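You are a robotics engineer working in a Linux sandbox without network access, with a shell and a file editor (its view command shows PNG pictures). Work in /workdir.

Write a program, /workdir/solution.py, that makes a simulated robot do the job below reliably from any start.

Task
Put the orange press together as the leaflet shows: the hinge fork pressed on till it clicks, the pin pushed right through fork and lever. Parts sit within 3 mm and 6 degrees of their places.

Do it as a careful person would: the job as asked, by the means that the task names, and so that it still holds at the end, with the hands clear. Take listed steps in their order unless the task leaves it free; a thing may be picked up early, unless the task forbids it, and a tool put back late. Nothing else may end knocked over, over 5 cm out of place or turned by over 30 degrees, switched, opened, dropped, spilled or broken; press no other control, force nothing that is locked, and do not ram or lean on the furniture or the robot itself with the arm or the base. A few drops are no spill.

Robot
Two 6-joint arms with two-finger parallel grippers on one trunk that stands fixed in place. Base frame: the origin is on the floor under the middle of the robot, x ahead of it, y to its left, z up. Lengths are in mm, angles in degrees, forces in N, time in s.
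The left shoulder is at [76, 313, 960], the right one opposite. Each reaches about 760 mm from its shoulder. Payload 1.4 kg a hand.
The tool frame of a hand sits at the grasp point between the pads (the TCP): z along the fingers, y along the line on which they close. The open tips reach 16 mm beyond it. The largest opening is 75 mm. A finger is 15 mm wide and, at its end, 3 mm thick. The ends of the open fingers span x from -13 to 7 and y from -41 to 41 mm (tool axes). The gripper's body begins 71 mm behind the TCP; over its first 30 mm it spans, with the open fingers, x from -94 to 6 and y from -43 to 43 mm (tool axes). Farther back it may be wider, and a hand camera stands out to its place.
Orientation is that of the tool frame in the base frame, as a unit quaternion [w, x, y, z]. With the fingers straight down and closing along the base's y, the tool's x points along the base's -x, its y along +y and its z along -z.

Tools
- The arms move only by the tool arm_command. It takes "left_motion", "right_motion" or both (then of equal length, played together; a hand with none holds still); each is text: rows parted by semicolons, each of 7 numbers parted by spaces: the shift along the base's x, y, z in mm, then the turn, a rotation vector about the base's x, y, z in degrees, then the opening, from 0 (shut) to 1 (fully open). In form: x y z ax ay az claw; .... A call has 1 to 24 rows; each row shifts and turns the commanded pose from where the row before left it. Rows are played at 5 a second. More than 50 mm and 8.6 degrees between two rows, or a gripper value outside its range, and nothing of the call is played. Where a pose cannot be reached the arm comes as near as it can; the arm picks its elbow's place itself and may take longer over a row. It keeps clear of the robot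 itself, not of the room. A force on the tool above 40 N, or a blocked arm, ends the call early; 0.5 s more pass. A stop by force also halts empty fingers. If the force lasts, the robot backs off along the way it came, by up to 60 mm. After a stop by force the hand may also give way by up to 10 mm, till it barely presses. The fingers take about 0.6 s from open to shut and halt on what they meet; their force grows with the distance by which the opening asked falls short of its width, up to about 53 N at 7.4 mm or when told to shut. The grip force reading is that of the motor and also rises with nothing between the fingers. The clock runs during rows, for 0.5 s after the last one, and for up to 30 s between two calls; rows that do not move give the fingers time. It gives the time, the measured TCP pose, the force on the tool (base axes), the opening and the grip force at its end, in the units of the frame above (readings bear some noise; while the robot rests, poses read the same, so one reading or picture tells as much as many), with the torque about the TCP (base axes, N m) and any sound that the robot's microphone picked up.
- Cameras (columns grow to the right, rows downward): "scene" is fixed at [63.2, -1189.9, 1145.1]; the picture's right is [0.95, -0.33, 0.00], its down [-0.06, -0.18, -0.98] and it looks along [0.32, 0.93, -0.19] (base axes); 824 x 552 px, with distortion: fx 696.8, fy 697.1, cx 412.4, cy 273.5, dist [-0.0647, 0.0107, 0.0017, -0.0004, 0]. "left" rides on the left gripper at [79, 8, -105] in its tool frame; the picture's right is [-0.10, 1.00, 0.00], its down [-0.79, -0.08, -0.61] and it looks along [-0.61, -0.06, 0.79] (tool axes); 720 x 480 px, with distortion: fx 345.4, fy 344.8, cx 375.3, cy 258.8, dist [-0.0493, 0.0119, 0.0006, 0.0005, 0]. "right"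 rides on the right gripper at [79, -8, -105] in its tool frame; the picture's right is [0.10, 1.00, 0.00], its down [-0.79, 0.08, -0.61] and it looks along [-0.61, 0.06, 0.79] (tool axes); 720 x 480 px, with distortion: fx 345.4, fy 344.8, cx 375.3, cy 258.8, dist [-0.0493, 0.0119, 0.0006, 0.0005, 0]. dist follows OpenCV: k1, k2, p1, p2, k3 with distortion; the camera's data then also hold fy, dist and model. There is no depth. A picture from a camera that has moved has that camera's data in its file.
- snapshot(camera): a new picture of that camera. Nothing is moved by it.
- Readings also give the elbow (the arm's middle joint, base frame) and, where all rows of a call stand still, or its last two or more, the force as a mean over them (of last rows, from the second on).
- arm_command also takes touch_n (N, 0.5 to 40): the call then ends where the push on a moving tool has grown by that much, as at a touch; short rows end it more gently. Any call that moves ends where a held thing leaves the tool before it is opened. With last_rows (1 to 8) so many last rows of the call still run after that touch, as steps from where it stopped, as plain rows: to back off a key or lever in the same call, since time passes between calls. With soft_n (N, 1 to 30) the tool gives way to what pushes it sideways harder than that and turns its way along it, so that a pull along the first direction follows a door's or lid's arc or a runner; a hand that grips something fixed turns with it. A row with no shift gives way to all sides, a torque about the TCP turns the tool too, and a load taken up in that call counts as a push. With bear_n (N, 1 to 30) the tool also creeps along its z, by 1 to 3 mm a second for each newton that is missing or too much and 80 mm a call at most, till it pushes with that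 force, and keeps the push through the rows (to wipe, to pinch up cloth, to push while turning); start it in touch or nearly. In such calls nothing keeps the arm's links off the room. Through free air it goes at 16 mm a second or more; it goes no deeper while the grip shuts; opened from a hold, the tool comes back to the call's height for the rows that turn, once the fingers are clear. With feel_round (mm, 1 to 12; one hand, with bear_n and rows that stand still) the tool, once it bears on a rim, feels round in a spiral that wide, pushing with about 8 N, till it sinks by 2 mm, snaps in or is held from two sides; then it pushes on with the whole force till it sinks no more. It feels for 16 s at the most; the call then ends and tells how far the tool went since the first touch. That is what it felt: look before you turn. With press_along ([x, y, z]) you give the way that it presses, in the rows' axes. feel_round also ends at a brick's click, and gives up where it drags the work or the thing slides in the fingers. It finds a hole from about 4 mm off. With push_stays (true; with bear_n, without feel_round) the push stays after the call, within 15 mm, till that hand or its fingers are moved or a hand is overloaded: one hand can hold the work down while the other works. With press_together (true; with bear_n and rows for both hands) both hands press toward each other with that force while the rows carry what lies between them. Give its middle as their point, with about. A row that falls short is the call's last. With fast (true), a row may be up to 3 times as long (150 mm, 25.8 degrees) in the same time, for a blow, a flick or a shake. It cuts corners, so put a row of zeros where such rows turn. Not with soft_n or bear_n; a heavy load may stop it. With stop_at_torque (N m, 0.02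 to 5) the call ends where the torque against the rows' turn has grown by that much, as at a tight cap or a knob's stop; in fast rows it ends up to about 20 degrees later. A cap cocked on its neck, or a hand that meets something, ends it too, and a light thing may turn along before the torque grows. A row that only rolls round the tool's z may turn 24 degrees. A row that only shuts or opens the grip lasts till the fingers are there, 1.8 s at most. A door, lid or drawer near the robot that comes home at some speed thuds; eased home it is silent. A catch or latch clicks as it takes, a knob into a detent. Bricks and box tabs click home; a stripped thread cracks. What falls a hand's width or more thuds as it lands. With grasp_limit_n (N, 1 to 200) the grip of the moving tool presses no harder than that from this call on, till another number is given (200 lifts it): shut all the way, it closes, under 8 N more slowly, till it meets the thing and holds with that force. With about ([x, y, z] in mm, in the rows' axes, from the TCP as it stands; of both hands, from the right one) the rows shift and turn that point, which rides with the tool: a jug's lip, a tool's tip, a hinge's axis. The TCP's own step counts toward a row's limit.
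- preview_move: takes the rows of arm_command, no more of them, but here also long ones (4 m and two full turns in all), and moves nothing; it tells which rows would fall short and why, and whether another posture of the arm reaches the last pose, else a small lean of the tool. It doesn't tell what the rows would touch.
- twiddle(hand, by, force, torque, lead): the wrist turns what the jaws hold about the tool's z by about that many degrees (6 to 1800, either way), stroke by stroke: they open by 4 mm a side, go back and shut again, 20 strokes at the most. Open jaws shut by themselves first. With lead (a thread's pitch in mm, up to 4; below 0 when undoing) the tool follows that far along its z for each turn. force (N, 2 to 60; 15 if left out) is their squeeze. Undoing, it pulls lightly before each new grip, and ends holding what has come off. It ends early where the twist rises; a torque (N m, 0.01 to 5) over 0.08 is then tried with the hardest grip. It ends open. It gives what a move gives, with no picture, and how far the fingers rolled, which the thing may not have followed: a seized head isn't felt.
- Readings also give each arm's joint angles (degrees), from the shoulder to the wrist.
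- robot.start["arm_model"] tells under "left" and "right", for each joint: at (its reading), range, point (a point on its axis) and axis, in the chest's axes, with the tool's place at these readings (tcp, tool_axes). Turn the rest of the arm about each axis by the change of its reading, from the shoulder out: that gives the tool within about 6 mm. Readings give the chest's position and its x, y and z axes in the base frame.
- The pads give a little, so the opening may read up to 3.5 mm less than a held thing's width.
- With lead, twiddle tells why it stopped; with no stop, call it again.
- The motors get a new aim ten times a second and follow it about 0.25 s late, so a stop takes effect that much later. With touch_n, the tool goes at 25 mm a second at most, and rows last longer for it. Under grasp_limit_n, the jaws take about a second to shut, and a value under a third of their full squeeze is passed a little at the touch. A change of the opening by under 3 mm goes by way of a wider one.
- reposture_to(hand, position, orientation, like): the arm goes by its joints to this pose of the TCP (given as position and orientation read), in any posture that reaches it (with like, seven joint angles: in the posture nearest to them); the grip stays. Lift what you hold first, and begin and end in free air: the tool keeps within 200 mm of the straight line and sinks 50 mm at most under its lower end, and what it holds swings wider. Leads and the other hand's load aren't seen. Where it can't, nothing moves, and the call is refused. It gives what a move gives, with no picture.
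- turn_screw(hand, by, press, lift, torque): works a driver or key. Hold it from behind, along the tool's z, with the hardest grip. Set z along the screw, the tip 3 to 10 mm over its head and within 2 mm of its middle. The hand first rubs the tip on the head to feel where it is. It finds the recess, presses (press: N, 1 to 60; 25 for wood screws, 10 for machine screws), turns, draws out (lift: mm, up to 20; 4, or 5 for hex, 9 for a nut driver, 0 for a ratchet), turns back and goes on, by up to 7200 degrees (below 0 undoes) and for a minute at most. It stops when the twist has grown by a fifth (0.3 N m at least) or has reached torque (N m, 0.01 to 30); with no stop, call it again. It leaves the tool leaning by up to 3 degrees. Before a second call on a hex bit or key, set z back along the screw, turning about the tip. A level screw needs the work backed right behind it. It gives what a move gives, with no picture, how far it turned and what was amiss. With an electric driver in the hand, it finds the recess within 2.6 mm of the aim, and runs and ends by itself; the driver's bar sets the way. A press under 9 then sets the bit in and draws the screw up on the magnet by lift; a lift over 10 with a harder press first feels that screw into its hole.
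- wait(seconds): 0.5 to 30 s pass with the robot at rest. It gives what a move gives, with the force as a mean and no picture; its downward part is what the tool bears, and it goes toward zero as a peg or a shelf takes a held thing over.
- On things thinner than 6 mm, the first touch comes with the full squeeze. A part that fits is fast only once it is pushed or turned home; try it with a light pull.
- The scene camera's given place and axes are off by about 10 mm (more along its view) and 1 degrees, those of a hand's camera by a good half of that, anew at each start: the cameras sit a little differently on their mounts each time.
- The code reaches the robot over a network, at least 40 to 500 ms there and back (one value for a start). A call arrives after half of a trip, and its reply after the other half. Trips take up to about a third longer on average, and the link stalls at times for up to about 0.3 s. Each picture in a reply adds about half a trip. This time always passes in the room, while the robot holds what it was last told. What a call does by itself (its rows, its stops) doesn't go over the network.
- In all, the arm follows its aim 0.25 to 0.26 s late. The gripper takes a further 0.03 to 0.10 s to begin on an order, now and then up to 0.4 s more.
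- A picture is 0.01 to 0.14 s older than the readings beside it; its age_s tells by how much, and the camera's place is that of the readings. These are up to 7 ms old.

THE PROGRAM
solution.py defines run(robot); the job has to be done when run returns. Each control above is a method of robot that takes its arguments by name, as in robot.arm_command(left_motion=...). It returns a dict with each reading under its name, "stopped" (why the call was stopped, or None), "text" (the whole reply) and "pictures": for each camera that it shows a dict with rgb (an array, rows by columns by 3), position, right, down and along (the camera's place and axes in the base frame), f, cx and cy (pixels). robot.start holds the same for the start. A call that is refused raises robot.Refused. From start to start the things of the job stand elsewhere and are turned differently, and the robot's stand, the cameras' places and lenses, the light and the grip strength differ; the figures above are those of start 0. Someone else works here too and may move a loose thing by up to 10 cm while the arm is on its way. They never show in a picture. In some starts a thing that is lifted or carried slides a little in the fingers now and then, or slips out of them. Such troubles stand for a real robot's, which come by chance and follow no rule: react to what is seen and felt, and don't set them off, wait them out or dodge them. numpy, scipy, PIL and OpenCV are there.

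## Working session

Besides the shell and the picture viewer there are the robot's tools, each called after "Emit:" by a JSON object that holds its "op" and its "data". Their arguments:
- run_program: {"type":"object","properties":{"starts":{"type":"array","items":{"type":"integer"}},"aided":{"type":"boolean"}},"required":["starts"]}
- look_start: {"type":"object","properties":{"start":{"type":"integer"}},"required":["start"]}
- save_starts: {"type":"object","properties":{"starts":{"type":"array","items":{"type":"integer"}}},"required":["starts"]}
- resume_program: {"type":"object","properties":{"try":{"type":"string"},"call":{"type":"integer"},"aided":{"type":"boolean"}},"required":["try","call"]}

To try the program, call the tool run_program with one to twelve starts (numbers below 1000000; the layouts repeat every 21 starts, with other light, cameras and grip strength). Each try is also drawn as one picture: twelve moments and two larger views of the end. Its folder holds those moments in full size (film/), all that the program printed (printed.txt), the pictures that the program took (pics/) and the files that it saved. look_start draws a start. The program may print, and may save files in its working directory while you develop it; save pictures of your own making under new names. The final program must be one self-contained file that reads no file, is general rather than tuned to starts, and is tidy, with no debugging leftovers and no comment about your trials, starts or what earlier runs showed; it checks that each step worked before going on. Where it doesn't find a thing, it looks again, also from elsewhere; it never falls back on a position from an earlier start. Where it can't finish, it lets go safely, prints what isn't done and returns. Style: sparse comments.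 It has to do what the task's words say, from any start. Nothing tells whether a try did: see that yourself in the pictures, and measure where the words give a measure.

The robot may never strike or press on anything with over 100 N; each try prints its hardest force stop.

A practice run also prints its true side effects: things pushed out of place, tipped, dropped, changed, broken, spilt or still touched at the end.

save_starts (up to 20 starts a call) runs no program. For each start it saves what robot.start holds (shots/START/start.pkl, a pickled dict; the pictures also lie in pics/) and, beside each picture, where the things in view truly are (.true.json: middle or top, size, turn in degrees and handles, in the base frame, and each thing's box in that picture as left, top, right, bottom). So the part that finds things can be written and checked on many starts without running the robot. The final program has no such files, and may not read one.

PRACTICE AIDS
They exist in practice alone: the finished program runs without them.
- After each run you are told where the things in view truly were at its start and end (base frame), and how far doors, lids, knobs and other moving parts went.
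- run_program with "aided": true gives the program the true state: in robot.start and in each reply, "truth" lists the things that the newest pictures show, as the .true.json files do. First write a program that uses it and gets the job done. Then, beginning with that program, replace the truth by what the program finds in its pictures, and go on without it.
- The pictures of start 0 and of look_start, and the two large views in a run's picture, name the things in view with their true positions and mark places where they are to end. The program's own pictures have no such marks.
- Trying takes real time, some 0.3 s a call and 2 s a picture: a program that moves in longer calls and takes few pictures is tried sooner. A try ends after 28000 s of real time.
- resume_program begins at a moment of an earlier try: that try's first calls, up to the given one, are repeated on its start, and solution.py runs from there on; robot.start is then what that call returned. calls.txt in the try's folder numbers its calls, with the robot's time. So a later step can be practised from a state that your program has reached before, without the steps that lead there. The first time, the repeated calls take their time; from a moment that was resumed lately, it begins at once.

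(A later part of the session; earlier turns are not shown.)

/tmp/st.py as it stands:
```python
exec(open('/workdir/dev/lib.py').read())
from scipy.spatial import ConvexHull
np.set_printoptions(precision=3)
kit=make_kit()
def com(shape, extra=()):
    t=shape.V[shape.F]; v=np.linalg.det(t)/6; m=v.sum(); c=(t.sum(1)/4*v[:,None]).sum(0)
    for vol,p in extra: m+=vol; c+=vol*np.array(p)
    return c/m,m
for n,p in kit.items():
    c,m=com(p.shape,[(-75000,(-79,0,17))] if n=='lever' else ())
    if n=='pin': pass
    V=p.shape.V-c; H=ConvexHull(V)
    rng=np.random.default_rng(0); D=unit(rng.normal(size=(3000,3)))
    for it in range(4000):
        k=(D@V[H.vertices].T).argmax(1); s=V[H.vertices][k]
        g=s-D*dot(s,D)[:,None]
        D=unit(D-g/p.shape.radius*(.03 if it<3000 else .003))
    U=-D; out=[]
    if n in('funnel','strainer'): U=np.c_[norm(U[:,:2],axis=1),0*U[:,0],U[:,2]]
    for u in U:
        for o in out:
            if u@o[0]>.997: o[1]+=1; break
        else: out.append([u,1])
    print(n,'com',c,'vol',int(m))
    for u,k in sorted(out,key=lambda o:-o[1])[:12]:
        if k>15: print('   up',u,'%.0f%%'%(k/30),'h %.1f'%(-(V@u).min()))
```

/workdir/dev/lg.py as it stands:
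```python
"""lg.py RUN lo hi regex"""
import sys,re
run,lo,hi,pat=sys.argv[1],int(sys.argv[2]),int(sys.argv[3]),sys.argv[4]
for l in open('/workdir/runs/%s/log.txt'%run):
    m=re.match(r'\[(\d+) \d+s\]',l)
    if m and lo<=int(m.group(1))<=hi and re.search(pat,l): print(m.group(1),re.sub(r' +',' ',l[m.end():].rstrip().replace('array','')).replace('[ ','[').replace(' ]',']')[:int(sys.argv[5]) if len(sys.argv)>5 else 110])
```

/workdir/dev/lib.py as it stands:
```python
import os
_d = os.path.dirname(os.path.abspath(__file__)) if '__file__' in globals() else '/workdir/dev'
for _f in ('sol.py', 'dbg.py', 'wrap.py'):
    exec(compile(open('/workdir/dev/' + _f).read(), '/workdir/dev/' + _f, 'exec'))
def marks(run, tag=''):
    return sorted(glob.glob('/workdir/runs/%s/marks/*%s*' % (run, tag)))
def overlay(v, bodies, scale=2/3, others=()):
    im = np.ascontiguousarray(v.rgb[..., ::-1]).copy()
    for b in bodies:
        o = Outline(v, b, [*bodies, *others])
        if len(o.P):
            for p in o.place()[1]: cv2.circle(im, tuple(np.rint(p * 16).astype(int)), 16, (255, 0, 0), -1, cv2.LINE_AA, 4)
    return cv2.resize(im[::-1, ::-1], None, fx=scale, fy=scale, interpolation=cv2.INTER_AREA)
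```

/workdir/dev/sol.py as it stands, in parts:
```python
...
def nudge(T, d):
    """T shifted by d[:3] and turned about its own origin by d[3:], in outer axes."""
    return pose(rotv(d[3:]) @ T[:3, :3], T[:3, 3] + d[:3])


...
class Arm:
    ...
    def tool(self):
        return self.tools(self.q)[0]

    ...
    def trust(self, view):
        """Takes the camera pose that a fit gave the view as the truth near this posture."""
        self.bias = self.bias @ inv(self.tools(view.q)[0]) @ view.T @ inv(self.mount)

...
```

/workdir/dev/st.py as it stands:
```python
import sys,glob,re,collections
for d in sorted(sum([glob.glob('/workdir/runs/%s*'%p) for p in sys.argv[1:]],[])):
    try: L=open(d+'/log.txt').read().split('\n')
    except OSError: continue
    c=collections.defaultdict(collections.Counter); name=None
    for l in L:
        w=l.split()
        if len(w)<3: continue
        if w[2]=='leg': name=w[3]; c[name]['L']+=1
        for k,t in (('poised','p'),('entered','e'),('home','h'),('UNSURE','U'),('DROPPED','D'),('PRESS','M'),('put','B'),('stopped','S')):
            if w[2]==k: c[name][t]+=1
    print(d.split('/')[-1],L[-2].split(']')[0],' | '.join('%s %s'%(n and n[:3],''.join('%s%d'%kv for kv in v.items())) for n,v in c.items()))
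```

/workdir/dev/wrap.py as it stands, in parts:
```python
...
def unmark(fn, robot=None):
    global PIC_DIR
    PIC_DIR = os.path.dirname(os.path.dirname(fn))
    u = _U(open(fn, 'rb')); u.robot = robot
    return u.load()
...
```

```bash
cd /workdir/dev; python st.py 021; for r in 30 31 32 36 77; do echo == $r; grep -E "touch|rub|TRIAL|entered|leg " /workdir/runs/021_start$r/log.txt | awk '/leg /{n=$4} /touch/{t=$4" "$5" "$6" "$7" "$8; s=""} /\] rub/{s=s" "$4":"$5} /entered/{e=$5} /TRIAL/{print n,$5,$NF,"touch",t,"|",s,"| seen",e}' | cut -c1-130; done; tail -12 /workdir/runs/021_start67/log.txt
```

```text
021_start30 [882 1410s sle L1p3e1h3 | rin L2p7e3h1 | fun L1p1e1h1 | str L2D1p4e2h1 | for L2p3e1h1 | lev L1p5e3h1 | pin L4p28e10U1B1S1D1h3
021_start31 [587 981s sle L1p1e1h3 | rin L1p7e3h1 | fun L1p1e1h1 | str L1p3e1h1 | for L1p2e1h1 | lev L1p5e3h1 | pin L2p12e7U1B1h3
021_start32 [698 1210s sle L1p2e1h3 | rin L1p4e3h1 | fun L1p2e1h1 | str L1p3e1h2 | for L2p1e1h1 | lev L1p8e3h1 | pin L2p14e7U1B1h3
021_start36 [658 1091s sle L1p1e1h3 | rin L1p5e3h2 | fun L2D1p2e1h1 | str L1p3e1h2 | for L1p2e1h1 | lev L1p3e3h1 | pin L4D1p14e7U1B1h4
021_start67 [103 248s sle L1p3e1h4 | rin L1D1
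021_start77 [445 936s sle L1p1e1h3 | rin L1p4e3h2 | fun L2p1e1h1 | str L1p3e1h1 | for L1p2e1h1 | lev L1p7e4h7
== 30
ring 1.5 True touch -1.6 [ 1.5 -0.8 0. |  0:-5.3 | seen -4.3
ring 2.5 True touch -1.8 [-1.2 0.6 0. ] |  0:-3.2 0.8:-11.6 | seen -10.9
lever 1.5 True touch -4.9 [-0.7 1.8 0. ] |  0:-21.8 | seen -21.4
lever 2.5 False touch -1.4 [ 0.3 -5.1 0. |  0:-3.5 0.8:-4.6 | seen -1.8
pin 0 False touch 0.4 [-2.5 0. 3.9] [-2.2 |  0:-0.6 0.8:-0.5 1.5:-0.6 | seen 0.1
pin 1.5 False touch 0.2 [-0. 0. 2.8] [-1.8 |  0:-0.6 0.8:-0.6 1.5:-0.3 2.2:0.8 | seen 0.0
pin 2.5 True touch -3.1 [1.4 0. 0.3] [-1. |  0:-7.5 | seen -6.9
pin 0 False touch 0.4 [-0.4 0. 4.6] [-2.9 |  0:-0.5 0.8:-0.7 1.5:-0.6 | seen -0.0
pin 1.5 False touch 0.3 [-1.4 0. 2.9] [-1.9 |  0:-0.6 0.8:-0.6 1.5:-0.7 | seen -0.0
== 31
ring 1.5 True touch -1.5 [ 1. -0. 0.] |  0:-8.0 | seen -7.3
ring 2.5 True touch -0.9 [-2. -0.2 0. ] |  0:-7.4 | seen -6.7
lever 1.5 True touch -1.2 [ 0.5 -0.9 0. |  0:-1.6 0.8:-1.7 1.5:-14.5 | seen -14.8
lever 2.5 False touch -4.0 [-1. 3.8 0. ] |  0:-4.6 | seen -3.8
pin 0 True touch -5.0 [-0.4 0. 0.1] [-1.2 |  0:-11.7 | seen -10.6
pin 1.5 True touch -3.0 [-0.2 0. 0. ] |  0:-8.5 | seen -7.0
pin 2.5 True touch -1.7 [1.8 0. 0.3] [-1.9 |  0:-2.2 0.8:-2.4 1.5:-2.5 2.2:-12.0 | seen -10.8
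pin 0 True touch -2.4 [-0. 0. 0.5] [-1.5 |  0:-7.1 | seen -6.1
pin 1.5 True touch -2.0 [-1.2 0. 1.2] [-1.9 |  0:-10.1 | seen -9.1
pin 2.5 True touch -1.9 [1.2 0. 2.4] [1.2 |  0:-2.9 0.8:-2.9 1.5:-3.1 2.2:-14.7 | seen -13.4
== 32
ring 1.5 True touch -2.0 [1.5 0.8 0. ] |  0:-10.2 | seen -9.9
ring 2.5 True touch -1.0 [-2.5 -1.4 0. ] |  0:-7.2 | seen -6.6
lever 1.5 False touch -0.9 [3. 1.6 0. ] |  0:-2.4 0.8:-3.5 | seen -0.7
lever 2.5 False touch -1.2 [0.8 4.3 0. ] |  0:-2.6 | seen -0.8
pin 0 False touch -0.6 [-1.7 0. 3.2] [-2.1 |  0:-1.2 0.8:-1.3 1.5:-1.3 2.2:-1.3 | seen -0.2
pin 1.5 True touch -0.5 [-1.1 0. 1.6] [-2.8 |  0:-0.9 0.8:-1.0 1.5:-0.8 2.2:-9.8 | seen -9.3
pin 2.5 True touch -1.6 [ 0.5 0. -0.2] |  0:-6.9 | seen -6.0
pin 0 True touch -0.6 [-1.4 0. 2.3] [-3.2 |  0:-1.0 0.8:-1.1 1.5:-1.3 2.2:-11.2 | seen -10.9
pin 1.5 False touch -0.4 [-2.8 0. 1.9] [-3. |  0:-1.1 0.8:-1.2 1.5:-1.1 | seen -0.1
pin 2.5 False touch -0.8 [0.8 0. 6.8] [-3.7 |  0:-1.3 | seen -1.1
== 36
ring 1.5 True touch -1.5 [ 1.7 -0. 0. |  0:-7.9 | seen -7.7
ring 2.5 True touch 0.3 [-1.8 0.4 0. ] |  0:-0.3 0.8:-0.3 1.5:-10.5 | seen -10.4
lever 1.5 True touch -4.2 [-1.1 0.9 0. ] |  0:-11.0 | seen -11.3
lever 2.5 True touch -1.3 [ 0.5 -2. 0. |  0:-1.6 0.8:-1.9 1.5:-14.8 | seen -15.1
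pin 0 True touch -1.8 [0.2 0. 1. ] |  0:-8.8 | seen -8.6
pin 1.5 True touch -0.3 [1.6 0. 1.1] [-2.2 |  0:-0.9 0.8:-0.9 1.5:-0.7 2.2:-8.5 | seen -10.5
pin 2.5 True touch -0.8 [-0.8 0. 1.3] [-1.8 |  0:-5.6 | seen -5.8
pin 0 True touch -0.1 [1.3 0. 3.2] [-3.6 |  0:-1.0 0.8:-0.8 1.5:-1.0 2.2:-9.9 | seen -11.5
pin 1.5 False touch -0.1 [-0. 0. 4.5] [-2.2 |  0:-0.9 0.8:-0.4 | seen -0.3
pin 2.5 False touch -1.7 [0.5 0. 3.6] [-0.4 |  0:-2.4 0.8:-2.1 1.5:-2.2 | seen -2.2
== 77
ring 1.5 True touch -1.8 [0.9 0.6 0. ] |  0:-4.3 0.8:-10.9 | seen -10.5
ring 2.5 True touch -1.6 [-0.7 0.2 0. ] |  0:-2.4 0.8:-6.3 | seen -5.9
lever 1.5 True touch -1.3 [ 0.3 -0.6 0. |  0:-1.6 0.8:-2.3 1.5:-3.6 2.2:-11.9 | seen -7.5
lever 2.5 True touch -5.9 [-1. 3.3 0. ] |  0:-10.8 | seen -10.4
[91 216s] seat? sleeve 0.1 [0.4 0.2 0. ] 0.1
[91 216s] seat? ring -90.5 [-235.  -190.5    0. ] 44.1
[91 216s] leg ring right hops 2 cost 11.7 grasp [-121.5   14.1   17.4] [-0.9  0.5  0. ] [ 0.3  0.6 -0.8] 0.0 0.0
[94 230s] respot ring 0.94 [-3.  -3.9 -1.7 -0.6  0.7 -0.5]
[94 230s] take miss [-39.5   2.  -44.8  -0.2  -1.2   0.1]
[98 236s] respot ring 0.90 [ 0.3 -0.9 -0.6 -0.1 -0.  -0.1]
[98 236s] take miss [ 0.1  0.9 -0.6  0.1 -0.1  0. ]
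[99 239s] gripped 8.0 50.4
[101 242s] anchor True (3.2237150900819516, 0.15928448469417292)
[101 242s] DROPPED ring [ 704.  -209.7  780.3]
[103 248s] seek ring 0.96 (array([ 692.7, -215.9,  754.8]), array([ 0., -0.,  1.]))
[103 248s] seat? ring -91.9 [-252.3 -160.2    0. ] 32.6
```

```bash
cd /workdir/dev; for r in 30 32; do echo == $r; awk '/leg pin/{p=1} p' /workdir/runs/021_start$r/log.txt | grep -E "poised|touch|\] rub|entered|TRIAL|leg |home|UNS|DROP|stopp" | sed -E 's/^\[([0-9]+) [0-9]+s\]/\1/' | cut -c1-95 | head -58; done
```

```text
== 30
497 leg pin left hops 1 cost 5.8 grasp [  0.  -19.3   8.4] [-1.  0.  0.] [ 0.   0.6 -0.8] 0.0 0
526 poised 0.5 3.9 [-3.8  0.   0. ] 0.2
538 poised 0.7 2.2 [-0.5  0.   0.8] 0.0
548 poised 0.6 2.5 [-1.   0.   0.2] 0.2
549 touch 0.4 [-2.5  0.   3.9] [-2.2  0.4  0. ]
550 rub 0 -0.6 [-1.   0.   3.5] [-3.8  0.6 -1. ]
551 rub 0.8 -0.5 [-2.9  0.   3.8] [-4.7  1.3 -1.1]
552 rub 1.5 -0.6 [-2.7  0.   7.1] [-4.7  1.5 -1.1]
554 entered 1.5 0.1 [-4.3  0.   8.5] 2.1 [-4.7  1.5 -1.1]
554 TRIAL pin 0 [-0. -0.] False
565 poised 0.6 4.2 [-3.   0.  -2.3] 0.1
568 poised 0.3 2.6 [-0.1  0.  -1.6] 0.4
569 touch 0.2 [-0.   0.   2.8] [-1.8  0.4 -0.4]
570 rub 0 -0.6 [0.9 0.  2.5] [-1.8 -0.4 -0.9]
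571 rub 0.8 -0.6 [-0.5  0.   3. ] [-7.6  4.  -0.3]
572 rub 1.5 -0.3 [-0.8  0.   4.4] [-2.5  1.  -1.3]
573 rub 2.2 0.8 [-4.3  0.   3.3] [ 2.3 -1.4 -3.1]
575 entered 2.2 0.0 [-4.5  0.   4.1] 1.8 [ 2.3 -1.4 -3.1]
575 TRIAL pin 1.5 [-0.5  1.4] False
583 poised 0.5 3.9 [-0.6  0.  -1.3] 0.3
589 poised 0.4 3.5 [ 1.   0.  -1.2] 0.3
596 poised 0.6 1.7 [ 1.1  0.  -1.4] 0.1
597 touch -3.1 [1.4 0.  0.3] [-1.   1.2 -0.5]
598 rub 0 -7.5 [ 2.5  0.  -0.6] [-3.8  0.8  0.3]
600 entered 0 -6.9 [ 0.4  0.  -0.7] 0.2 [-3.8  0.8  0.3]
600 TRIAL pin 2.5 [-2.2  1.2] True
609 poised 0.4 3.9 [-2.6  0.  -1. ] 0.2
615 poised 0.3 2.2 [-0.6  0.   0.1] 0.1
616 touch 0.4 [-0.4  0.   4.6] [-2.9  0.4 -0.2]
617 rub 0 -0.5 [0.4 0.  4.2] [-3.  -0.5 -1.1]
618 rub 0.8 -0.7 [-0.7  0.   4.8] [-3.8  2.4 -0.5]
619 rub 1.5 -0.6 [-1.4  0.   6.5] [-3.   1.8 -2.1]
621 entered 1.5 -0.0 [-3.1  0.   7.2] 1.6 [-3.   1.8 -2.1]
621 TRIAL pin 0 [0. 0.] False
633 poised 0.3 3.5 [-4.6  0.  -1.1] 0.1
639 poised 0.6 1.3 [-2.2  0.  -1. ] 0.4
642 poised 0.5 3.1 [-1.6  0.  -1.2] 0.2
643 touch 0.3 [-1.4  0.   2.9] [-1.9  0.4 -0.1]
644 rub 0 -0.6 [-0.5  0.   2.9] [-2.7 -0.1 -0.5]
645 rub 0.8 -0.6 [-1.3  0.   3.1] [-3.4  1.8 -0.5]
646 rub 1.5 -0.7 [-2.   0.   5.9] [-2.1  0.  -0.3]
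648 entered 1.5 -0.0 [-3.5  0.   6.6] 1.0 [-2.1  0.  -0.3]
648 TRIAL pin 1.5 [1.1 1.1] False
669 poised 2.8 0.3 [1.8 0.  4.1] 0.5
690 UNSURE
694 stopped left stopped in row 11 (left hand): the force on the tool changed by as much as was
700 leg pin right hops 1 cost 2.4 grasp [  0.  -19.3   8.4] [-1.  0.  0.] [ 0.   0.6 -0.8] 0.0 
711 leg pin left hops 1 cost 5.5 grasp [ -7.3 -19.3  -4.2] [ 0.5  0.  -0.9] [0.7 0.6 0.4] 0.0 0
734 DROPPED pin [511.4 -75.8 823.3]
739 leg pin right hops 1 cost 9.0 grasp [  0.  -17.5   9. ] [-1.  0.  0.] [ 0.   0.5 -0.9] 0.0 
772 poised 0.6 4.0 [ 2.3  0.  -0.2] 0.7
778 poised 0.4 3.0 [-1.4  0.   0.4] 0.3
784 poised 0.3 3.0 [-0.2  0.  -0. ] 0.6
785 touch 0.0 [2.3 0.  3.1] [-3.1 -1.4 -0.5]
786 rub 0 -0.8 [0.8 0.  3.1] [-1.4  0.2 -1. ]
787 rub 0.8 -1.1 [0.2 0.  2.9] [-1.1 -0.5 -0.7]
788 rub 1.5 -1.1 [-2.4  0.   7.3] [-2.3  0.9 -1.5]
790 entered 1.5 0.4 [-1.4  0.   8.4] 1.4 [-2.3  0.9 -1.5]
== 32
462 leg pin right hops 1 cost 2.2 grasp [  0.  -19.3   8.4] [-1.  0.  0.] [ 0.   0.6 -0.8] 0.0 
485 poised 0.4 4.1 [ 0.6  0.  -0.5] 0.2
497 poised 0.4 2.9 [-0.5  0.   0.3] 0.4
498 touch -0.6 [-1.7  0.   3.2] [-2.1 -1.1 -0.4]
499 rub 0 -1.2 [-2.2  0.   3.4] [-2.8  0.6 -0.4]
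500 rub 0.8 -1.3 [-2.3  0.   3.5] [-1.8  1.   0. ]
501 rub 1.5 -1.3 [-1.8  0.   3.8] [-3.1  1.4 -1.6]
502 rub 2.2 -1.3 [-7.2  0.   7.9] [-0.8  1.6 -1.3]
504 entered 2.2 -0.2 [-6.3  0.   9.4] 1.6 [-0.8  1.6 -1.3]
504 TRIAL pin 0 [-0. -0.] False
515 poised 0.4 4.7 [ 2.8  0.  -1.2] 0.4
519 poised 0.2 3.5 [ 0.6  0.  -1.5] 0.1
520 touch -0.5 [-1.1  0.   1.6] [-2.8 -1.5 -0.7]
521 rub 0 -0.9 [-1.4  0.   2.7] [-2.1 -0.1 -0.7]
522 rub 0.8 -1.0 [-1.2  0.   3. ] [-1.3  1.1 -0.2]
523 rub 1.5 -0.8 [-2.6  0.   3.1] [-2.3  0.2 -1.5]
524 rub 2.2 -9.8 [-1.1  0.  -1.8] [ 1.1  1.7 -2. ]
526 entered 2.2 -9.3 [ 0.3  0.  -0.9] 1.9 [ 1.1  1.7 -2. ]
526 TRIAL pin 1.5 [-0.5  1.4] True
538 poised 0.5 4.9 [ 4.4  0.  -1.5] 0.5
545 poised 0.6 3.2 [ 2.3  0.  -1.3] 0.1
546 touch -1.6 [ 0.5  0.  -0.2] [-2.3 -1.1  0.5]
547 rub 0 -6.9 [-0.9  0.  -1.5] [-0.8 -0.5 -1.5]
549 entered 0 -6.0 [ 0.2  0.  -0.9] 0.3 [-0.8 -0.5 -1.5]
549 TRIAL pin 2.5 [-2.2  1.2] True
566 poised 0.3 4.4 [2.5 0.  0.2] 0.3
577 poised 0.2 2.9 [-0.3  0.  -0. ] 0.2
578 touch -0.6 [-1.4  0.   2.3] [-3.2  0.  -1.3]
579 rub 0 -1.0 [-1.6  0.   2.2] [-2.3  0.5 -0.3]
580 rub 0.8 -1.1 [-2.1  0.   2.4] [-2.3  0.9 -0.2]
581 rub 1.5 -1.3 [-2.1  0.   3.5] [-1.6  1.3 -0.3]
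582 rub 2.2 -11.2 [-1.7  0.  -1.8] [ 0.9  2.1 -1.6]
584 entered 2.2 -10.9 [-0.   0.  -1.1] 2.6 [ 0.9  2.1 -1.6]
584 TRIAL pin 0 [0. 0.] True
593 poised 0.6 4.8 [ 0.5  0.  -0.8] 0.2
600 poised 0.3 2.8 [-1.1  0.  -0.7] 0.2
601 touch -0.4 [-2.8  0.   1.9] [-3.   0.1 -0.9]
602 rub 0 -1.1 [-3.3  0.   1.5] [-2.9  1.5  0.5]
603 rub 0.8 -1.2 [-3.5  0.   1.9] [-2.   1.9 -1.2]
604 rub 1.5 -1.1 [-4.6  0.   3.7] [-1.   2.1 -1.9]
606 entered 1.5 -0.1 [-3.   0.   4.7] 0.4 [-1.   2.1 -1.9]
606 TRIAL pin 1.5 [1.1 1.1] False
615 poised 0.3 4.0 [3.9 0.  2.1] 0.5
623 poised 0.7 3.5 [0.6 0.  3.5] 0.3
632 poised 0.2 2.7 [1.2 0.  2.7] 0.4
633 touch -0.8 [0.8 0.  6.8] [-3.7 -0.8 -0.4]
634 rub 0 -1.3 [0.5 0.  6.5] [-4.6  0.2  0.3]
636 entered 0 -1.1 [-0.2  0.   9.2] 3.2 [-4.6  0.2  0.3]
636 TRIAL pin 2.5 [-1.2 -2.2] False
644 UNSURE
654 leg pin right hops 1 cost 5.2 grasp [  0.  -19.3   8.4] [-1.  0.  0.] [ 0.   0.6 -0.8] 0.0 
676 poised 0.5 3.7 [ 0.7  0.  -0.4] 0.5
677 touch -0.8 [-0.1  0.   0.7] [-2.  -0.8  0.6]
678 rub 0 -8.4 [-0.2  0.  -1.6] [-0.5 -0.3 -2. ]
680 entered 0 -8.1 [ 0.7  0.  -1. ] 1.0 [-0.5 -0.3 -2. ]
683 home 0 False 14.8 [ 0.4  0.  -1.4] 1.0 [-2.  -0.5 -2.4] 
686 home 0 False 1.7 [ 0.1  0.  -1. ] 0.7 [-2.2 -1.4 -1.8] 
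689 home 1 True 0.4 [-0.5  0.  -0.5] 0.6 [-3.   0.1 -0.3] 
```

```bash
cd /workdir/dev; python lg.py 021_start30 640 712 . 170 | cut -c1-190; python lg.py 021_start32 632 654 . 170 | cut -c1-190;  ls /workdir/runs/021_start30/shots | awk -F_ '$1>640 && $1<712' | tr '\n' ' '
```

```text
642  measure 0.97/164 0.83/71 0.81/160 0.91/172 0.99/7 0.69/55 0.64/44 0.68/63 0.87/64 0.79/60 0.91/87 0.93/11 0.00/0 0.91/128 0.78/68 0.83/97 [-0.2 0.1 -0.1] [-0.1 0. 0.]
642  poised 0.5 3.1 [-1.6 0. -1.2] 0.2
643  touch 0.3 [-1.4 0. 2.9] [-1.9 0.4 -0.1]
644  rub 0 -0.6 [-0.5 0. 2.9] [-2.7 -0.1 -0.5]
645  rub 0.8 -0.6 [-1.3 0. 3.1] [-3.4 1.8 -0.5]
646  rub 1.5 -0.7 [-2. 0. 5.9] [-2.1 0. -0.3]
648  measure 0.97/169 0.74/78 0.80/163 0.89/170 0.99/7 0.74/42 0.73/48 0.66/61 0.85/65 0.80/60 0.91/74 0.94/7 0.00/0 0.92/136 0.79/72 0.92/87 [-0.9 0.2 -0.4] [-0.4 -0. 0.4]
648  entered 1.5 -0.0 [-3.5 0. 6.6] 1.0 [-2.1 0. -0.3]
648  TRIAL pin 1.5 [1.1 1.1] False
652  measure 0.99/221 0.72/67 0.74/142 0.86/135 1.00/2 0.66/32 0.88/51 0.65/62 0.89/65 0.79/60 0.91/75 0.83/26 0.00/0 0.91/153 0.74/149 0.87/69 [2.7 1.9 -0.2] [-0.6 -0. 0.1]
669  measure 0.93/173 0.77/71 0.77/163 0.87/167 0.98/7 0.32/43 0.30/46 0.47/63 0.52/65 0.58/60 0.78/100 0.16/6 0.00/0 0.84/151 0.77/77 0.74/112 [0.6 -0.3 -0.8] [-3.2 -1.6 1.4
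669  poised 2.8 0.3 [1.8 0. 4.1] 0.5
686  measure 0.57/177 0.05/67 0.41/122 0.69/149 0.60/7 0.23/52 0.19/38 0.10/68 0.08/72 0.06/65 0.44/82 0.55/24 0.00/0 0.47/175 0.72/62 0.42/87 [0.3 1.4 0.3] [-3. -0.9 2.6]
687  feel 0.01 [0.2 -0. 0.3 0.1 0.5 -0.1]
687  feel 0.03 [7.6 -0. 7.3 0.3 20.8 -0.2]
687  feel 0.03 [9.8 0. 8. 0.1 18.7 -0.3]
687  feel 0.02 [1.8 -0. 1.8 0.1 2.9 -0.1]
690  measure 0.51/81 0.04/32 0.09/95 0.15/102 0.10/1 0.10/75 0.14/40 0.03/16 0.13/72 0.06/65 0.46/81 0.60/22 0.00/0 0.45/186 0.77/56 0.10/65 [-0.5 0.1 -0.] [-2.7 -0.6 1.5]
690  UNSURE
691  put back
694  stopped left stopped in row 11 (left hand): the force on the tool changed by as much as was asked; the commanded pose now lies on the row's line, as far along as the too
695  anchor True (6.119228702040395, 0.5138398919875914)
700  seek pin 0.77 (([475.4, -44.2, 749.]), ([-0., -0., 1.]))
700  seat? pin 153.9 [56.6 0. 156.9] 77.9
700  leg pin right hops 1 cost 2.4 grasp [0. -19.3 8.4] [-1. 0. 0.] [0. 0.6 -0.8] 0.0 3.0
704  respot pin 0.71 [1.4 0.8 -0.6 0.2 -0.1 0.1]
704  take miss [-36.3 -4.1 -45.9 0.4 0.1 0.]
710  respot pin 0.57 [-1.2 1.1 0.3 -0.1 -0. 1.7]
710  search 0.68 [-5.4 -20.9 0.5 0.1 0. -179.9]
711  seat? pin 172.7 [-34. 0. 157.] 101.9
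711  leg pin left hops 1 cost 5.5 grasp [-7.3 -19.3 -4.2] [0.5 0. -0.9] [0.7 0.6 0.4] 0.0 0.8
632  measure 0.56/90 0.90/59 0.88/116 0.90/161 0.86/3 0.61/23 0.60/235 0.55/63 0.94/55 0.88/30 0.79/96 0.92/177 1.00/2 0.84/85 0.60/363 0.84/39 [0.1 -0.1 -0.2] [-0.9 0.7 -0.5
632  poised 0.2 2.7 [1.2 0. 2.7] 0.4
633  touch -0.8 [0.8 0. 6.8] [-3.7 -0.8 -0.4]
634  rub 0 -1.3 [0.5 0. 6.5] [-4.6 0.2 0.3]
636  measure 0.55/93 0.56/70 0.60/117 0.73/130 0.14/3 0.20/17 0.53/231 0.47/58 0.99/55 0.77/35 0.80/100 0.85/127 0.80/3 0.83/80 0.33/361 0.64/36 [0.4 -1.7 0.4] [-2.1 1.9 -0.4
636  entered 0 -1.1 [-0.2 0. 9.2] 3.2 [-4.6 0.2 0.3]
636  TRIAL pin 2.5 [-1.2 -2.2] False
640  measure 0.51/241 0.05/61 0.24/92 0.33/118 0.24/5 0.13/9 0.03/164 0.17/66 0.06/48 0.43/29 0.18/138 0.25/178 0.28/1 0.33/107 0.16/371 0.13/36 [-0.1 -0.7 0.8] [-1.5 0.1 1.]
641  feel 0.24 [1.8 -0.2 0.9 0.2 0.2 0.]
641  feel 0.17 [0.9 -0.1 1.8 -0. -2.4 -0.1]
641  feel 0.19 [3.6 -0.4 3.9 0. -8.2 -0.8]
641  feel 0.21 [4.6 0. 4.5 0.2 3.9 0.3]
644  measure 0.52/243 0.05/61 0.23/102 0.38/112 0.21/5 0.35/10 0.04/159 0.20/61 0.06/47 0.47/29 0.20/143 0.24/179 0.20/1 0.34/104 0.16/375 0.43/29 [-0.8 -0.6 1.2] [-1.4 0.3 0
644  UNSURE
645  put back
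652  seek pin 0.68 (([432.9, -118.5, 748.6]), ([0., 0., 1.]))
654  seek pin 0.64 (([433.1, -117.8, 748.4]), ([0., 0., 1.]))
654  seat? pin 175.8 [-62.7 0. 158.4] 9.8
654  leg pin right hops 1 cost 5.2 grasp [0. -19.3 8.4] [-1. 0. 0.] [0. 0.6 -0.8] 0.0 3.0
642_measure.jpg 648_measure.jpg 652_measure.jpg 669_measure.jpg 686_measure.jpg 687_feel.jpg 690_measure.jpg 704_respot.jpg 710_respot.jpg 
```

```bash
cd /workdir/dev; python - <<'E'
import cv2,numpy as np
a=[cv2.imread(f'/workdir/runs/021_start30/shots/{n}.jpg') for n in ('652_measure','669_measure','686_measure')]
b=[cv2.imread(f'/workdir/runs/021_start32/shots/{n}.jpg') for n in ('632_measure','636_measure','640_measure')]
print([x.shape for x in a+b])
cv2.imwrite('/tmp/a.png',np.hstack([np.vstack(a),np.vstack(b)]))
E
```

```text
[(400, 800, 3), (400, 800, 3), (400, 800, 3), (400, 800, 3), (400, 800, 3), (400, 800, 3)]
```

View /tmp/a.png

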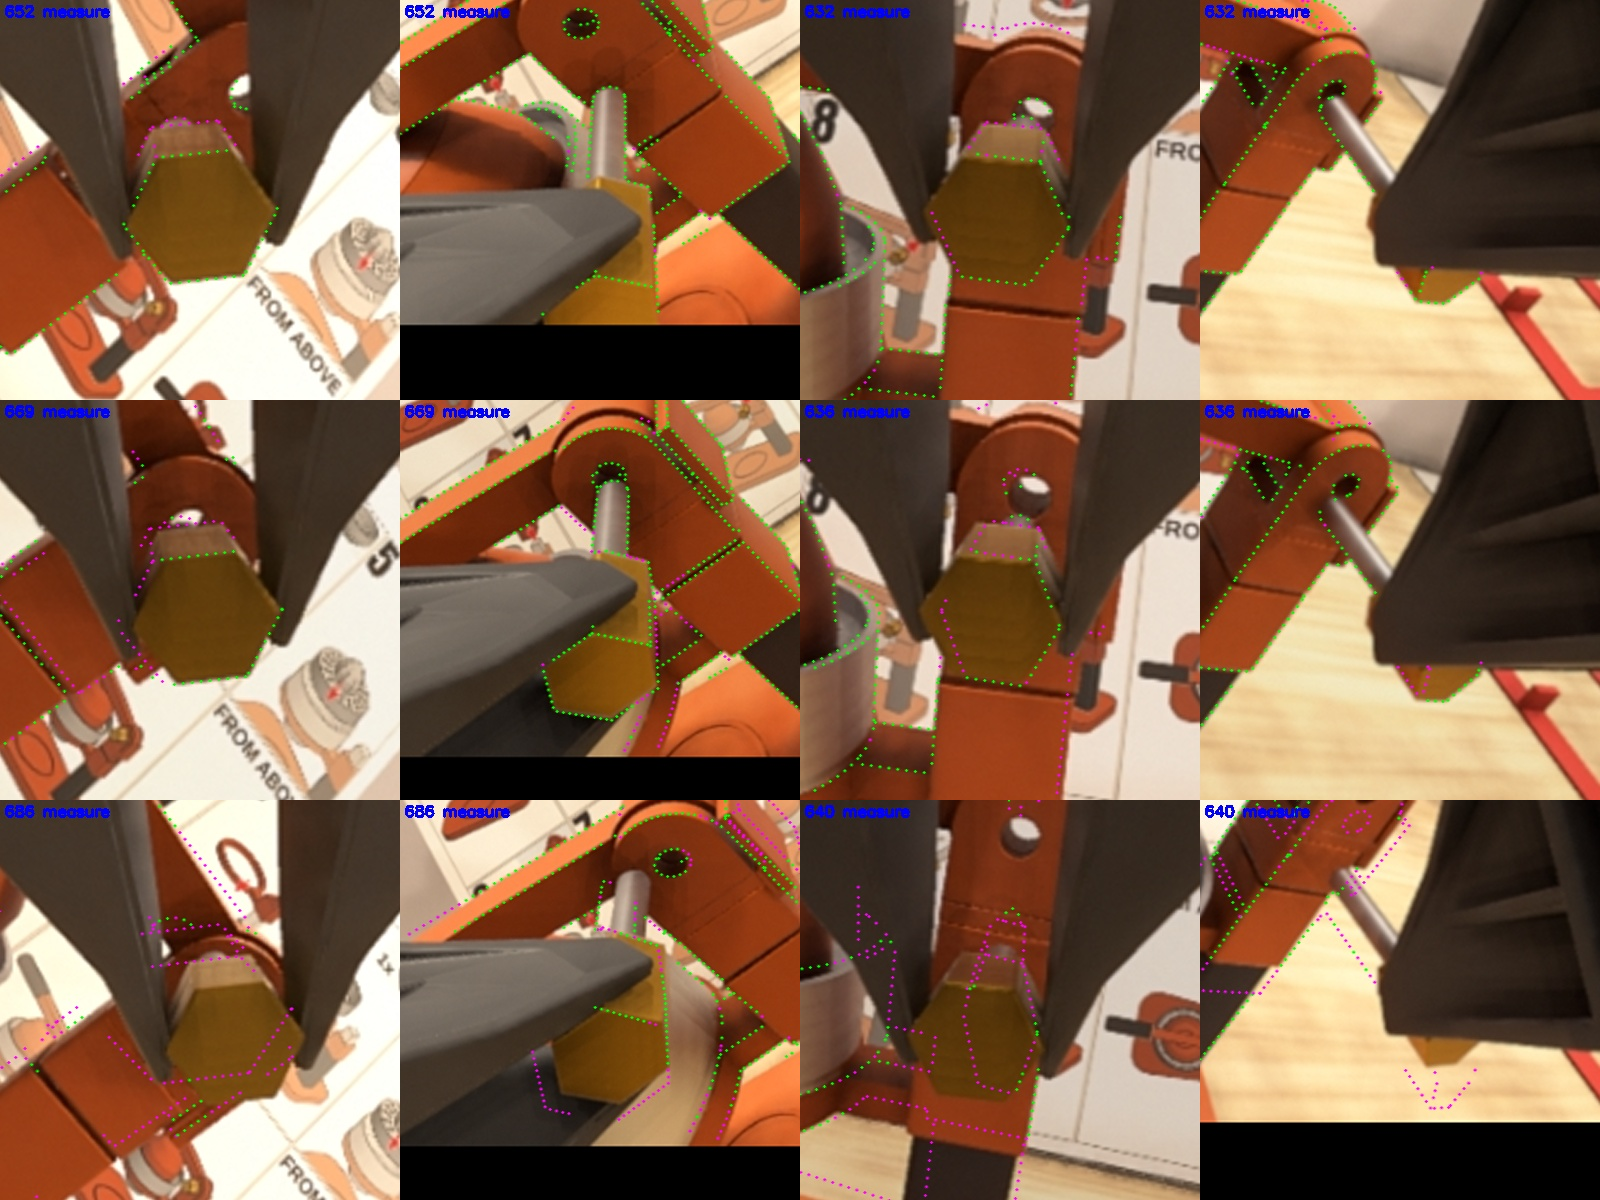

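```bash
cd /workdir/dev; cat > t9.py <<'E'
exec(open('lib.py').read())
job=unmark(marks('021_start32','hover_pin')[0])[0]
arm=job.arms[0]
class V: pass
for k in range(40):
    v=V(); v.q=arm.q; v.T=nudge(arm.tool@arm.mount,np.random.normal(size=6)*[.1,.1,.1,.001,.001,.001]); arm.trust(v)
    if k%5==0: print(k, '%.1e'%np.abs(arm.bias[:3,:3]@arm.bias[:3,:3].T-np.eye(3)).max())
for r in ('021_start32','021_start77','020_start56'):
  job=unmark(marks(r,'end')[0])
  print([(n,'%.0e'%np.abs(b.T[:3,:3]@b.T[:3,:3].T-np.eye(3)).max()) for n,b in job.parts.items()])
E
python t9.py;  cat src/d_vision.py
```

```text
0 5.1e-15
5 1.8e-12
10 4.5e-10
15 1.1e-07
20 2.6e-05
25 6.4e-03
30 7.8e-01
35 1.0e+00
[('lever', '2e-06'), ('ring', '3e-08'), ('funnel', '5e-12'), ('strainer', '8e-11'), ('sleeve', '1e-10'), ('fork', '3e-12'), ('pin', '1e-10')]
[('ring', '1e-07'), ('funnel', '1e-12'), ('strainer', '7e-12'), ('sleeve', '7e-11'), ('fork', '5e-12'), ('pin', '6e-16')]
[('funnel', '2e-12'), ('strainer', '1e-11'), ('sleeve', '4e-10'), ('fork', '2e-12'), ('pin', '1e-15'), ('ring', '1e-11'), ('lever', '2e-09')]


# ---------------------------------------------------------------- pictures

def ramp(x, low, high):
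    return np.clip((x - low) / (high - low), 0, 1)


def sample(image, uv, border=cv2.BORDER_REPLICATE):
    return cv2.remap(image, uv.astype(np.float32), None, cv2.INTER_LINEAR, borderMode=border).astype(np.float32)


def packed(shares):
    return (np.clip(shares, 0, 1) * 255).astype(np.uint8)


def share(image, uv, border=cv2.BORDER_REPLICATE):
    return sample(image, uv, border) / 255


class Body:
    def __init__(self, shape, T, rest=np.eye(4), rims_only=False):
        self.shape, self.T, self.rest, self.rims_only = shape, T, rest, rims_only


class View:
    """A picture with the pose T of its camera and the fingers that stand in it."""

    def __init__(self, picture, T, white=np.ones(3), hand=None):
        self.picture, self.rgb, self.T, self.white, self.hand = picture, picture['rgb'], T, white, hand
        self.f = np.array([picture['f'], picture.get('fy', picture['f'])])
        self.c = np.array([picture['cx'], picture['cy']])
        self.dist = np.array(picture.get('dist', np.zeros(5)), float)
        self.size = np.array(self.rgb.shape[1::-1])

    def pixel(self, P):
        """Pixels of points given in the camera's frame."""
        xy = np.clip(P[..., :2] / np.maximum(P[..., 2:], 1e-3), -2, 2)
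        k1, k2, p1, p2 = self.dist[:4]
        x, y, r = xy[..., 0], xy[..., 1], dot(xy, xy)
        skewed = np.stack([2 * p1 * x * y + p2 * (r + 2 * x * x), p1 * (r + 2 * y * y) + 2 * p2 * x * y], -1)
        return (xy * (1 + k1 * r + k2 * r * r)[..., None] + skewed) * self.f + self.c

    def project(self, P):
        return self.pixel(apply(inv(self.T), P))

    def rays(self, uv):
        K = np.array([[self.f[0], 0, self.c[0]], [0, self.f[1], self.c[1]], [0, 0, 1]])
        xy = cv2.undistortPoints(np.array(uv, float).reshape(-1, 1, 2), K, self.dist)[:, 0]
        return np.c_[xy, np.ones(len(xy))]

    def onto(self, uv, z):
        d = self.rays(uv) @ self.T[:3, :3].T
        return self.T[:3, 3] + d * (z - self.T[2, 3]) / np.minimum(d[:, 2:], -1e-3)

    def inside(self, uv, margin=3):
        return ((uv >= margin) & (uv < self.size - 1 - margin)).all(-1)

    def occluders(self, bodies):
        return list(bodies) + ([Body(self.hand.shape, self.T @ self.hand.T)] if self.hand else [])

    def cover(self, bodies, margin=2):
        """The pixels that these bodies or the hand take up."""
        mask = np.zeros(self.rgb.shape[:2], np.uint8)
        for body in self.occluders(bodies):
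            M, s = inv(self.T) @ body.T, body.shape
            V = apply(M, s.V)
            faces = s.F[(s.N @ inv(M)[:3, 3] > s.level) & (V[s.F, 2] > 5).all(1)]
            for corners in np.rint(self.pixel(V)).astype(np.int32)[faces]:
                cv2.fillConvexPoly(mask, corners, 255)
        return cv2.dilate(mask, np.ones((2 * margin + 1,) * 2, np.uint8))

    @cached_property
    def image(self):
        return cv2.GaussianBlur(np.ascontiguousarray(self.rgb, np.uint8), (0, 0), .6)

    @cached_property
    def classes(self):
        """For each pixel, how much it looks like each of the parts' colours."""
        r, g, b = np.moveaxis(self.image / self.white.astype(np.float32) + 2, -1, 0)
        bright = np.percentile(r[::8, ::8], 80)
        hue = (g - b) / np.maximum(r - b, 1)
        dark = ramp(r, .34 * bright, .24 * bright) * ramp(g / r, .46, .6)
        orange = ramp(g / r, .8, .66) * ramp(hue, .56, .44) * (1 - dark)
        gold = ramp(b / r, .56, .42) * ramp(hue, .48, .58)
        grey = ramp(b / r, .82, .95)
        black = np.maximum(ramp(r, .62 * bright, .42 * bright) * ramp(b / r, .6, .8), dark)
        return packed(np.stack([orange, black, gold, grey], -1))

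    @cached_property
    def masks(self):
        return cv2.split(self.classes)

    @cached_property
    def light(self):
        return packed(ramp(self.image[..., 0] / np.percentile(self.image[::8, ::8, 0], 80), .4, .55))

    @cached_property
    def wood(self):
        return np.minimum(self.light, 255 - np.maximum(self.masks[ORANGE - 1], self.masks[GREY - 1] * (self.image.max(2) < 245)))

    @cached_property
    def ridges(self):
        """Edge strength, from 0 to 1, across each of 8 directions."""
        image = np.sqrt(self.image + np.float32(8))
        gx, gy = cv2.Scharr(image, -1, 1, 0) / 32, cv2.Scharr(image, -1, 0, 1) / 32
        xx, xy, yy = dot(gx, gx), dot(gx, gy), dot(gy, gy)
        strength = np.sqrt(xx + yy)
        strength *= strength / (strength + .3) / (cv2.dilate(strength, np.ones((3, 3))) + 1e-3)
        angle = np.arctan2(2 * xy, xx - yy)
        layers = [packed(strength * np.maximum(np.cos(angle - k * np.pi / 4), 0) ** 2) for k in range(8)]
        return [cv2.GaussianBlur(cv2.dilate(layer, np.ones((3, 3))), (0, 0), 1.2) for layer in layers]


def cast(view, bodies, rays):
    """Depth, body index and face of the first hit along rays in the camera's frame."""
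    depth, who, face = np.full(len(rays), 1e6), np.full(len(rays), -1), np.zeros(len(rays), int)
    for k, body in enumerate(bodies):
        s, M = body.shape, inv(view.T) @ body.T
        c = apply(M, s.middle)
        near = np.flatnonzero(norm(cross(unit(rays), c), axis=1) < s.radius)
        front = np.flatnonzero(s.N @ inv(M)[:3, 3] - s.level > .01)
        if not len(near) or not len(front):
            continue
        tri = apply(M, s.V)[s.F[front]]
        if (tri[..., 2] > 1).all():
            xy, span = tri[..., :2] / tri[..., 2:], rays[near, :2]
            keep = ((xy.max(1) > span.min(0)) & (xy.min(1) < span.max(0))).all(1)
            tri, front = tri[keep], front[keep]
        if not len(front):
            continue
        planes = cross(tri[:, [1, 2, 0]], tri[:, [2, 0, 1]])
        planes = (planes / dot(planes[:, 0], tri[:, 0])[:, None, None]).transpose(1, 2, 0)
        a, b, c = rays[near].astype(np.float32) @ planes.astype(np.float32)
        closeness = (a + b + c) * (np.minimum(np.minimum(a, b), c) >= 0)
        best = closeness.argmax(1)
        d = 1 / np.maximum(closeness[np.arange(len(near)), best], 1e-6)
        hit = d < depth[near] - 1e-2
        depth[near[hit]], who[near[hit]], face[near[hit]] = d[hit], k, front[best[hit]]
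    return depth, who, face


class Outline:
    """Points on the edges of a body that a view can see, with the colours on both sides."""

    def __init__(self, view, body, others=(), step=3.5, most=400, margin=3):
        self.view, self.body = view, body
        s, M = body.shape, inv(view.T) @ body.T
        eye = inv(M)[:3, 3]
        facing = (s.N @ eye > s.level)[s.sides]
        rim = (facing[:, 0] != facing[:, 1]) & s.convex
        V = apply(M, s.V)
        e = np.flatnonzero((rim | facing.all(1) & s.crease) & (V[s.E][..., 2] > 20).all(1))
        length = norm(np.diff(view.pixel(V)[s.E[e]], axis=1)[:, 0], axis=1)
        at = np.arange(.5, length.sum(), max(step, length.sum() / most / 1.5))
        k = np.searchsorted(np.cumsum(length), at)
        e, t = e[k], ((np.cumsum(length)[k] - at) / length[k])[:, None]
        P = s.V[s.E[e, 0]] * t + s.V[s.E[e, 1]] * (1 - t)
        n1, n2 = s.N[s.sides[e]].transpose(1, 0, 2)
        out = unit(cross(s.along[e], P - eye))
        out *= np.sign(dot(out, n1 + n2))[:, None]
        round_off = np.where(rim[e, None], out, unit(n1 + n2)) - (n1 + n2) / np.maximum(1 + dot(n1, n2), .5)[:, None]
        C = apply(M, P)
        keep = view.inside(view.pixel(C), margin)
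        e, t, P, C, out, round_off = [a[keep] for a in (e, t, P, C, out, round_off)]
        aside = out @ M[:3, :3].T * (2.5 * C[:, 2:] / view.f[0])
        probes = np.vstack([C, C - aside, C + aside, C - 2.5 * aside, C + 2.5 * aside])
        bodies = [body] + [b for b in view.occluders(others) if b is not body]
        depth, who, face = [a.reshape(5, -1) for a in cast(view, bodies, probes / probes[:, 2:])]
        keep = (depth[0] > C[:, 2] - .7) & ~((who > 0) & (depth < C[:, 2] - 4))[1:].any(0)
        colour, normal = np.zeros(who.shape, int), np.zeros(who.shape + (3,))
        for k, b in enumerate(bodies):
            colour[who == k], normal[who == k] = b.shape.colour[face[who == k]], b.shape.N[face[who == k]] @ b.T[:3, :3].T
        alike = (colour[1] == colour[2]) & (dot(normal[1], normal[2]) > .93) & (np.abs(depth[1] - depth[2]) < 12)
        keep &= ~alike & (who[1] == 0) & (rim[e] | (who[2] == 0)) & (colour[1] != OTHER)
        if body.rims_only:
            keep &= who[2] != 0
        self.edge, self.t, self.rim = e[keep], t[keep], rim[e[keep]]
        self.P, self.out = (P + round_off * s.bevel[e, None])[keep], out[keep]
        self.inner, self.outer = colour[1, keep], colour[2, keep]
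        self.blur = (s.bevel[e] * view.f[0] / C[:, 2] * np.where(rim[e], .1, .6))[keep]

    def place(self):
        """Camera-frame points, their pixels, and the pixel directions across their edges."""
        M = inv(self.view.T) @ self.body.T
        C = apply(M, self.P)
        uv = self.view.pixel(C)
        along = unit(self.view.pixel(C + self.body.shape.along[self.edge] @ M[:3, :3].T * .1) - uv)
        across = along[:, ::-1] * [1, -1]
        return C, uv, across * np.sign(dot(across, self.view.pixel(C + self.out @ M[:3, :3].T * .1) - uv))[:, None]

    def rate(self, uv):
        """How well the picture bears out each row of pixel places for these points."""
        across, weight = self.place()[2], np.where(self.rim, 1., .5)
        sector = np.rint(np.arctan2(across[:, 1], across[:, 0]) * 8 / np.pi).astype(int) % 8
        looks = [(self.view.ridges[k], sector == k, 0, 1) for k in range(8)]
        for colour in set(self.inner) & set(PAINTED):
            mask, own = self.view.masks[colour - 1], self.inner == colour
            looks += [(mask, own, -3, .5), (mask, own & (self.outer != colour), 3, -.5)]
        return sum((gain * share(image, uv[:, pick] + aside * across[pick], cv2.BORDER_CONSTANT) @ weight[pick]
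                    for image, pick, aside, gain in looks if pick.any()), np.zeros(len(uv)))

    def match(self, reach):
        """Looks across each edge point for the picture's edge, up to reach pixels away."""
        _, uv, across = self.place()
        if not len(uv):
            self.target, self.across, self.weight = uv, across, np.zeros(0)
            return
        s = np.arange(-np.ceil(reach) - 3, np.ceil(reach) + 3.1, .5)
        line = uv[:, None] + across[:, None] * s[:, None]
        along = across[:, None, ::-1] * [1, -1]
        profile = sum(sample(self.view.image, line + along * k) for k in (-1.2, 0, 1.2)) / 3
        change = profile[:, 7:-5] - profile[:, 5:-7]
        slope = norm(change, axis=-1) + 1.5 * norm(change - dot(change, unit(profile[:, 6:-6]))[..., None] * unit(profile[:, 6:-6]), axis=-1)
        rows = np.arange(len(uv))
        classes = np.dstack([np.zeros(line.shape[:2]), share(self.view.classes, line)])
        own = classes[rows, :, np.minimum(self.inner, GREY)]
        painted = np.isin(self.inner, PAINTED)[:, None]
        agree = np.where(painted, .1 + own[:, 2:-10], 1) * np.where(painted & (self.inner != self.outer)[:, None], 1.3 - own[:, 10:-2], 1)
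        contrast = slope / (slope + 3 + .06 * norm(profile[:, 6:-6], axis=-1))
        s = s[6:-6]
        peak = np.zeros(slope.shape, bool)
        peak[:, 1:-1] = (slope[:, 1:-1] > slope[:, :-2]) & (slope[:, 1:-1] >= slope[:, 2:])
        k = np.clip((peak * contrast * agree * np.exp(-(s / reach) ** 2)).argmax(1), 1, len(s) - 2)
        a, b, c = slope[rows, k - 1], slope[rows, k], slope[rows, k + 1]
        offset = s[k] + .25 * np.clip((a - c) / np.minimum(a - 2 * b + c, -1e-6), -1, 1)
        self.target, self.across = uv + across * offset[:, None], across
        self.weight = peak[rows, k] * ramp(contrast[rows, k], .1, .55) * np.minimum(agree[rows, k], 1)

    def misses(self):
        return dot(self.view.pixel(apply(inv(self.view.T) @ self.body.T, self.P)) - self.target, self.across)

    def support(self):
        """The share of the edge points that lie on edges in the picture."""
        return np.mean(self.weight * np.exp(-(self.misses() / (1.5 + self.blur)) ** 2)) if len(self.P) else 0.

    def slopes(self):
        """How the misses change with a nudge of the body and with one of the camera."""
        W = apply(self.body.T, self.P)
        C = apply(inv(self.view.T), W)
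        g = np.c_[self.across * self.view.f / C[:, 2:], -dot(self.across * self.view.f, C[:, :2]) / C[:, 2] ** 2]
        g = g @ self.view.T[:3, :3].T
        return np.c_[g, cross(W - self.body.T[:3, 3], g)], -np.c_[g, cross(W - self.view.T[:3, 3], g)]


class Tie:
    """A prior: the frame `at` of b lies at T in the frame `on` of a (or in the room), to within mm and degrees."""

    def __init__(self, b, mm, degrees, a=None, T=None, at=np.eye(4), on=np.eye(4)):
        self.a, self.b, self.at, self.on = a or Body(None, np.eye(4)), b, at, on
        self.T = inv(self.a.T @ on) @ b.T @ at if T is None else T
        self.W = np.diag(1 / np.r_[np.ones(3) * mm, np.ones(3) * np.radians(degrees)])

    def terms(self):
        A, B = self.a.T @ self.on, self.b.T @ self.at
        slopes = []
        for sign, owner in ((1, self.b), (-1, self.a)):
            lever = np.eye(6)
            lever[:3, 3:] = -skew(B[:3, 3] - owner.T[:3, 3])
            slopes.append((owner, sign * self.W @ np.kron(np.eye(2), A[:3, :3].T) @ lever))
        return self.W @ gap(self.T, inv(A) @ B), slopes


def fit(pairs, ties, others=(), reaches=(8, 5, 3, 2, 2)):
    """Moves the tied views and bodies until, in each pair, the body's edges lie on those in the picture."""
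    free = list({id(t.b): t.b for t in ties}.values())
    at = {id(v): slice(6 * k, 6 * k + 6) for k, v in enumerate(free)}
    for n, reach in enumerate(reaches):
        if n % 2 == 0 and (n == 0 or n < len(reaches) - 1):
            outlines = [Outline(v, b, others) for v, b in pairs]
        for o in outlines:
            o.match(reach)
        for _ in range(3):
            terms = [t.terms() for t in ties]
            for o in outlines:
                miss, scale = o.misses(), np.hypot(np.where(o.rim, 1., 1.5), o.blur)
                w = (np.sqrt(o.weight / (1 + (miss / ((.45 * reach - .4) * scale)) ** 2) ** 2) / scale / max(1, reach / 2))[:, None]
                terms.append((w[:, 0] * miss, list(zip((o.body, o.view), (w * J for J in o.slopes())))))
            H, g = 1e-9 * np.eye(6 * len(free)), np.zeros(6 * len(free))
            for miss, slopes in terms:
                slopes = [(at[id(v)], J) for v, J in slopes if id(v) in at]
                for i, A in slopes:
                    g[i] += A.T @ miss
                    for j, B in slopes:
                        H[i, j] += A.T @ B
            step = -np.linalg.solve(H, g)
            for v in free:
                v.T = nudge(v.T, step[at[id(v)]])
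    return outlines, np.linalg.inv(H)


def slide(outlines, reach, pull=.15):
    """The pixel shift that best lays the outlines of one view on its picture, and its score."""
    d = np.arange(-reach, reach + 1, 2.)
    shifts = np.stack(np.meshgrid(d, d), -1).reshape(-1, 2)
    score = sum(o.rate(o.place()[1] + shifts[:, None]) for o in outlines) * (1 - pull * norm(shifts, axis=1) / reach)
    return shifts[score.argmax()], score.max() / max(sum(len(o.P) for o in outlines), 30)


def register(view, bodies, reach, others=(), spins=(0,), mm=15, degrees=4):
    """Moves the camera so that bodies of known place fall on their pictures. Returns outlines and covariance."""
    start, best = view.T, []
    for spin in spins:
        view.T = start @ pose(rot(Z, spin))
        outlines = [Outline(view, b, [*bodies, *others], step=5, most=120, margin=-reach / 2) for b in bodies]
        pixels, score = slide(outlines, reach)
        middle = view.project(apply(bodies[0].T, bodies[0].shape.middle))
        seen, meant = unit(view.rays([middle + pixels, middle]))
        best.append((score, view.T @ pose(rotv(cross(seen, meant)))))
    view.T = max(best, key=lambda b: b[0])[1]
    reaches = (12, 8, 6, 4, 3, 2, 2) if reach > 15 else (6, 4, 3, 2, 2)
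    return fit([(view, b) for b in bodies], [Tie(view, mm, degrees, T=start)], [*bodies, *others], reaches)


def support(outlines, least=40):
    counts = [len(o.P) for o in outlines]
    return np.dot(counts, [o.support() for o in outlines]) / max(sum(counts), least)
```

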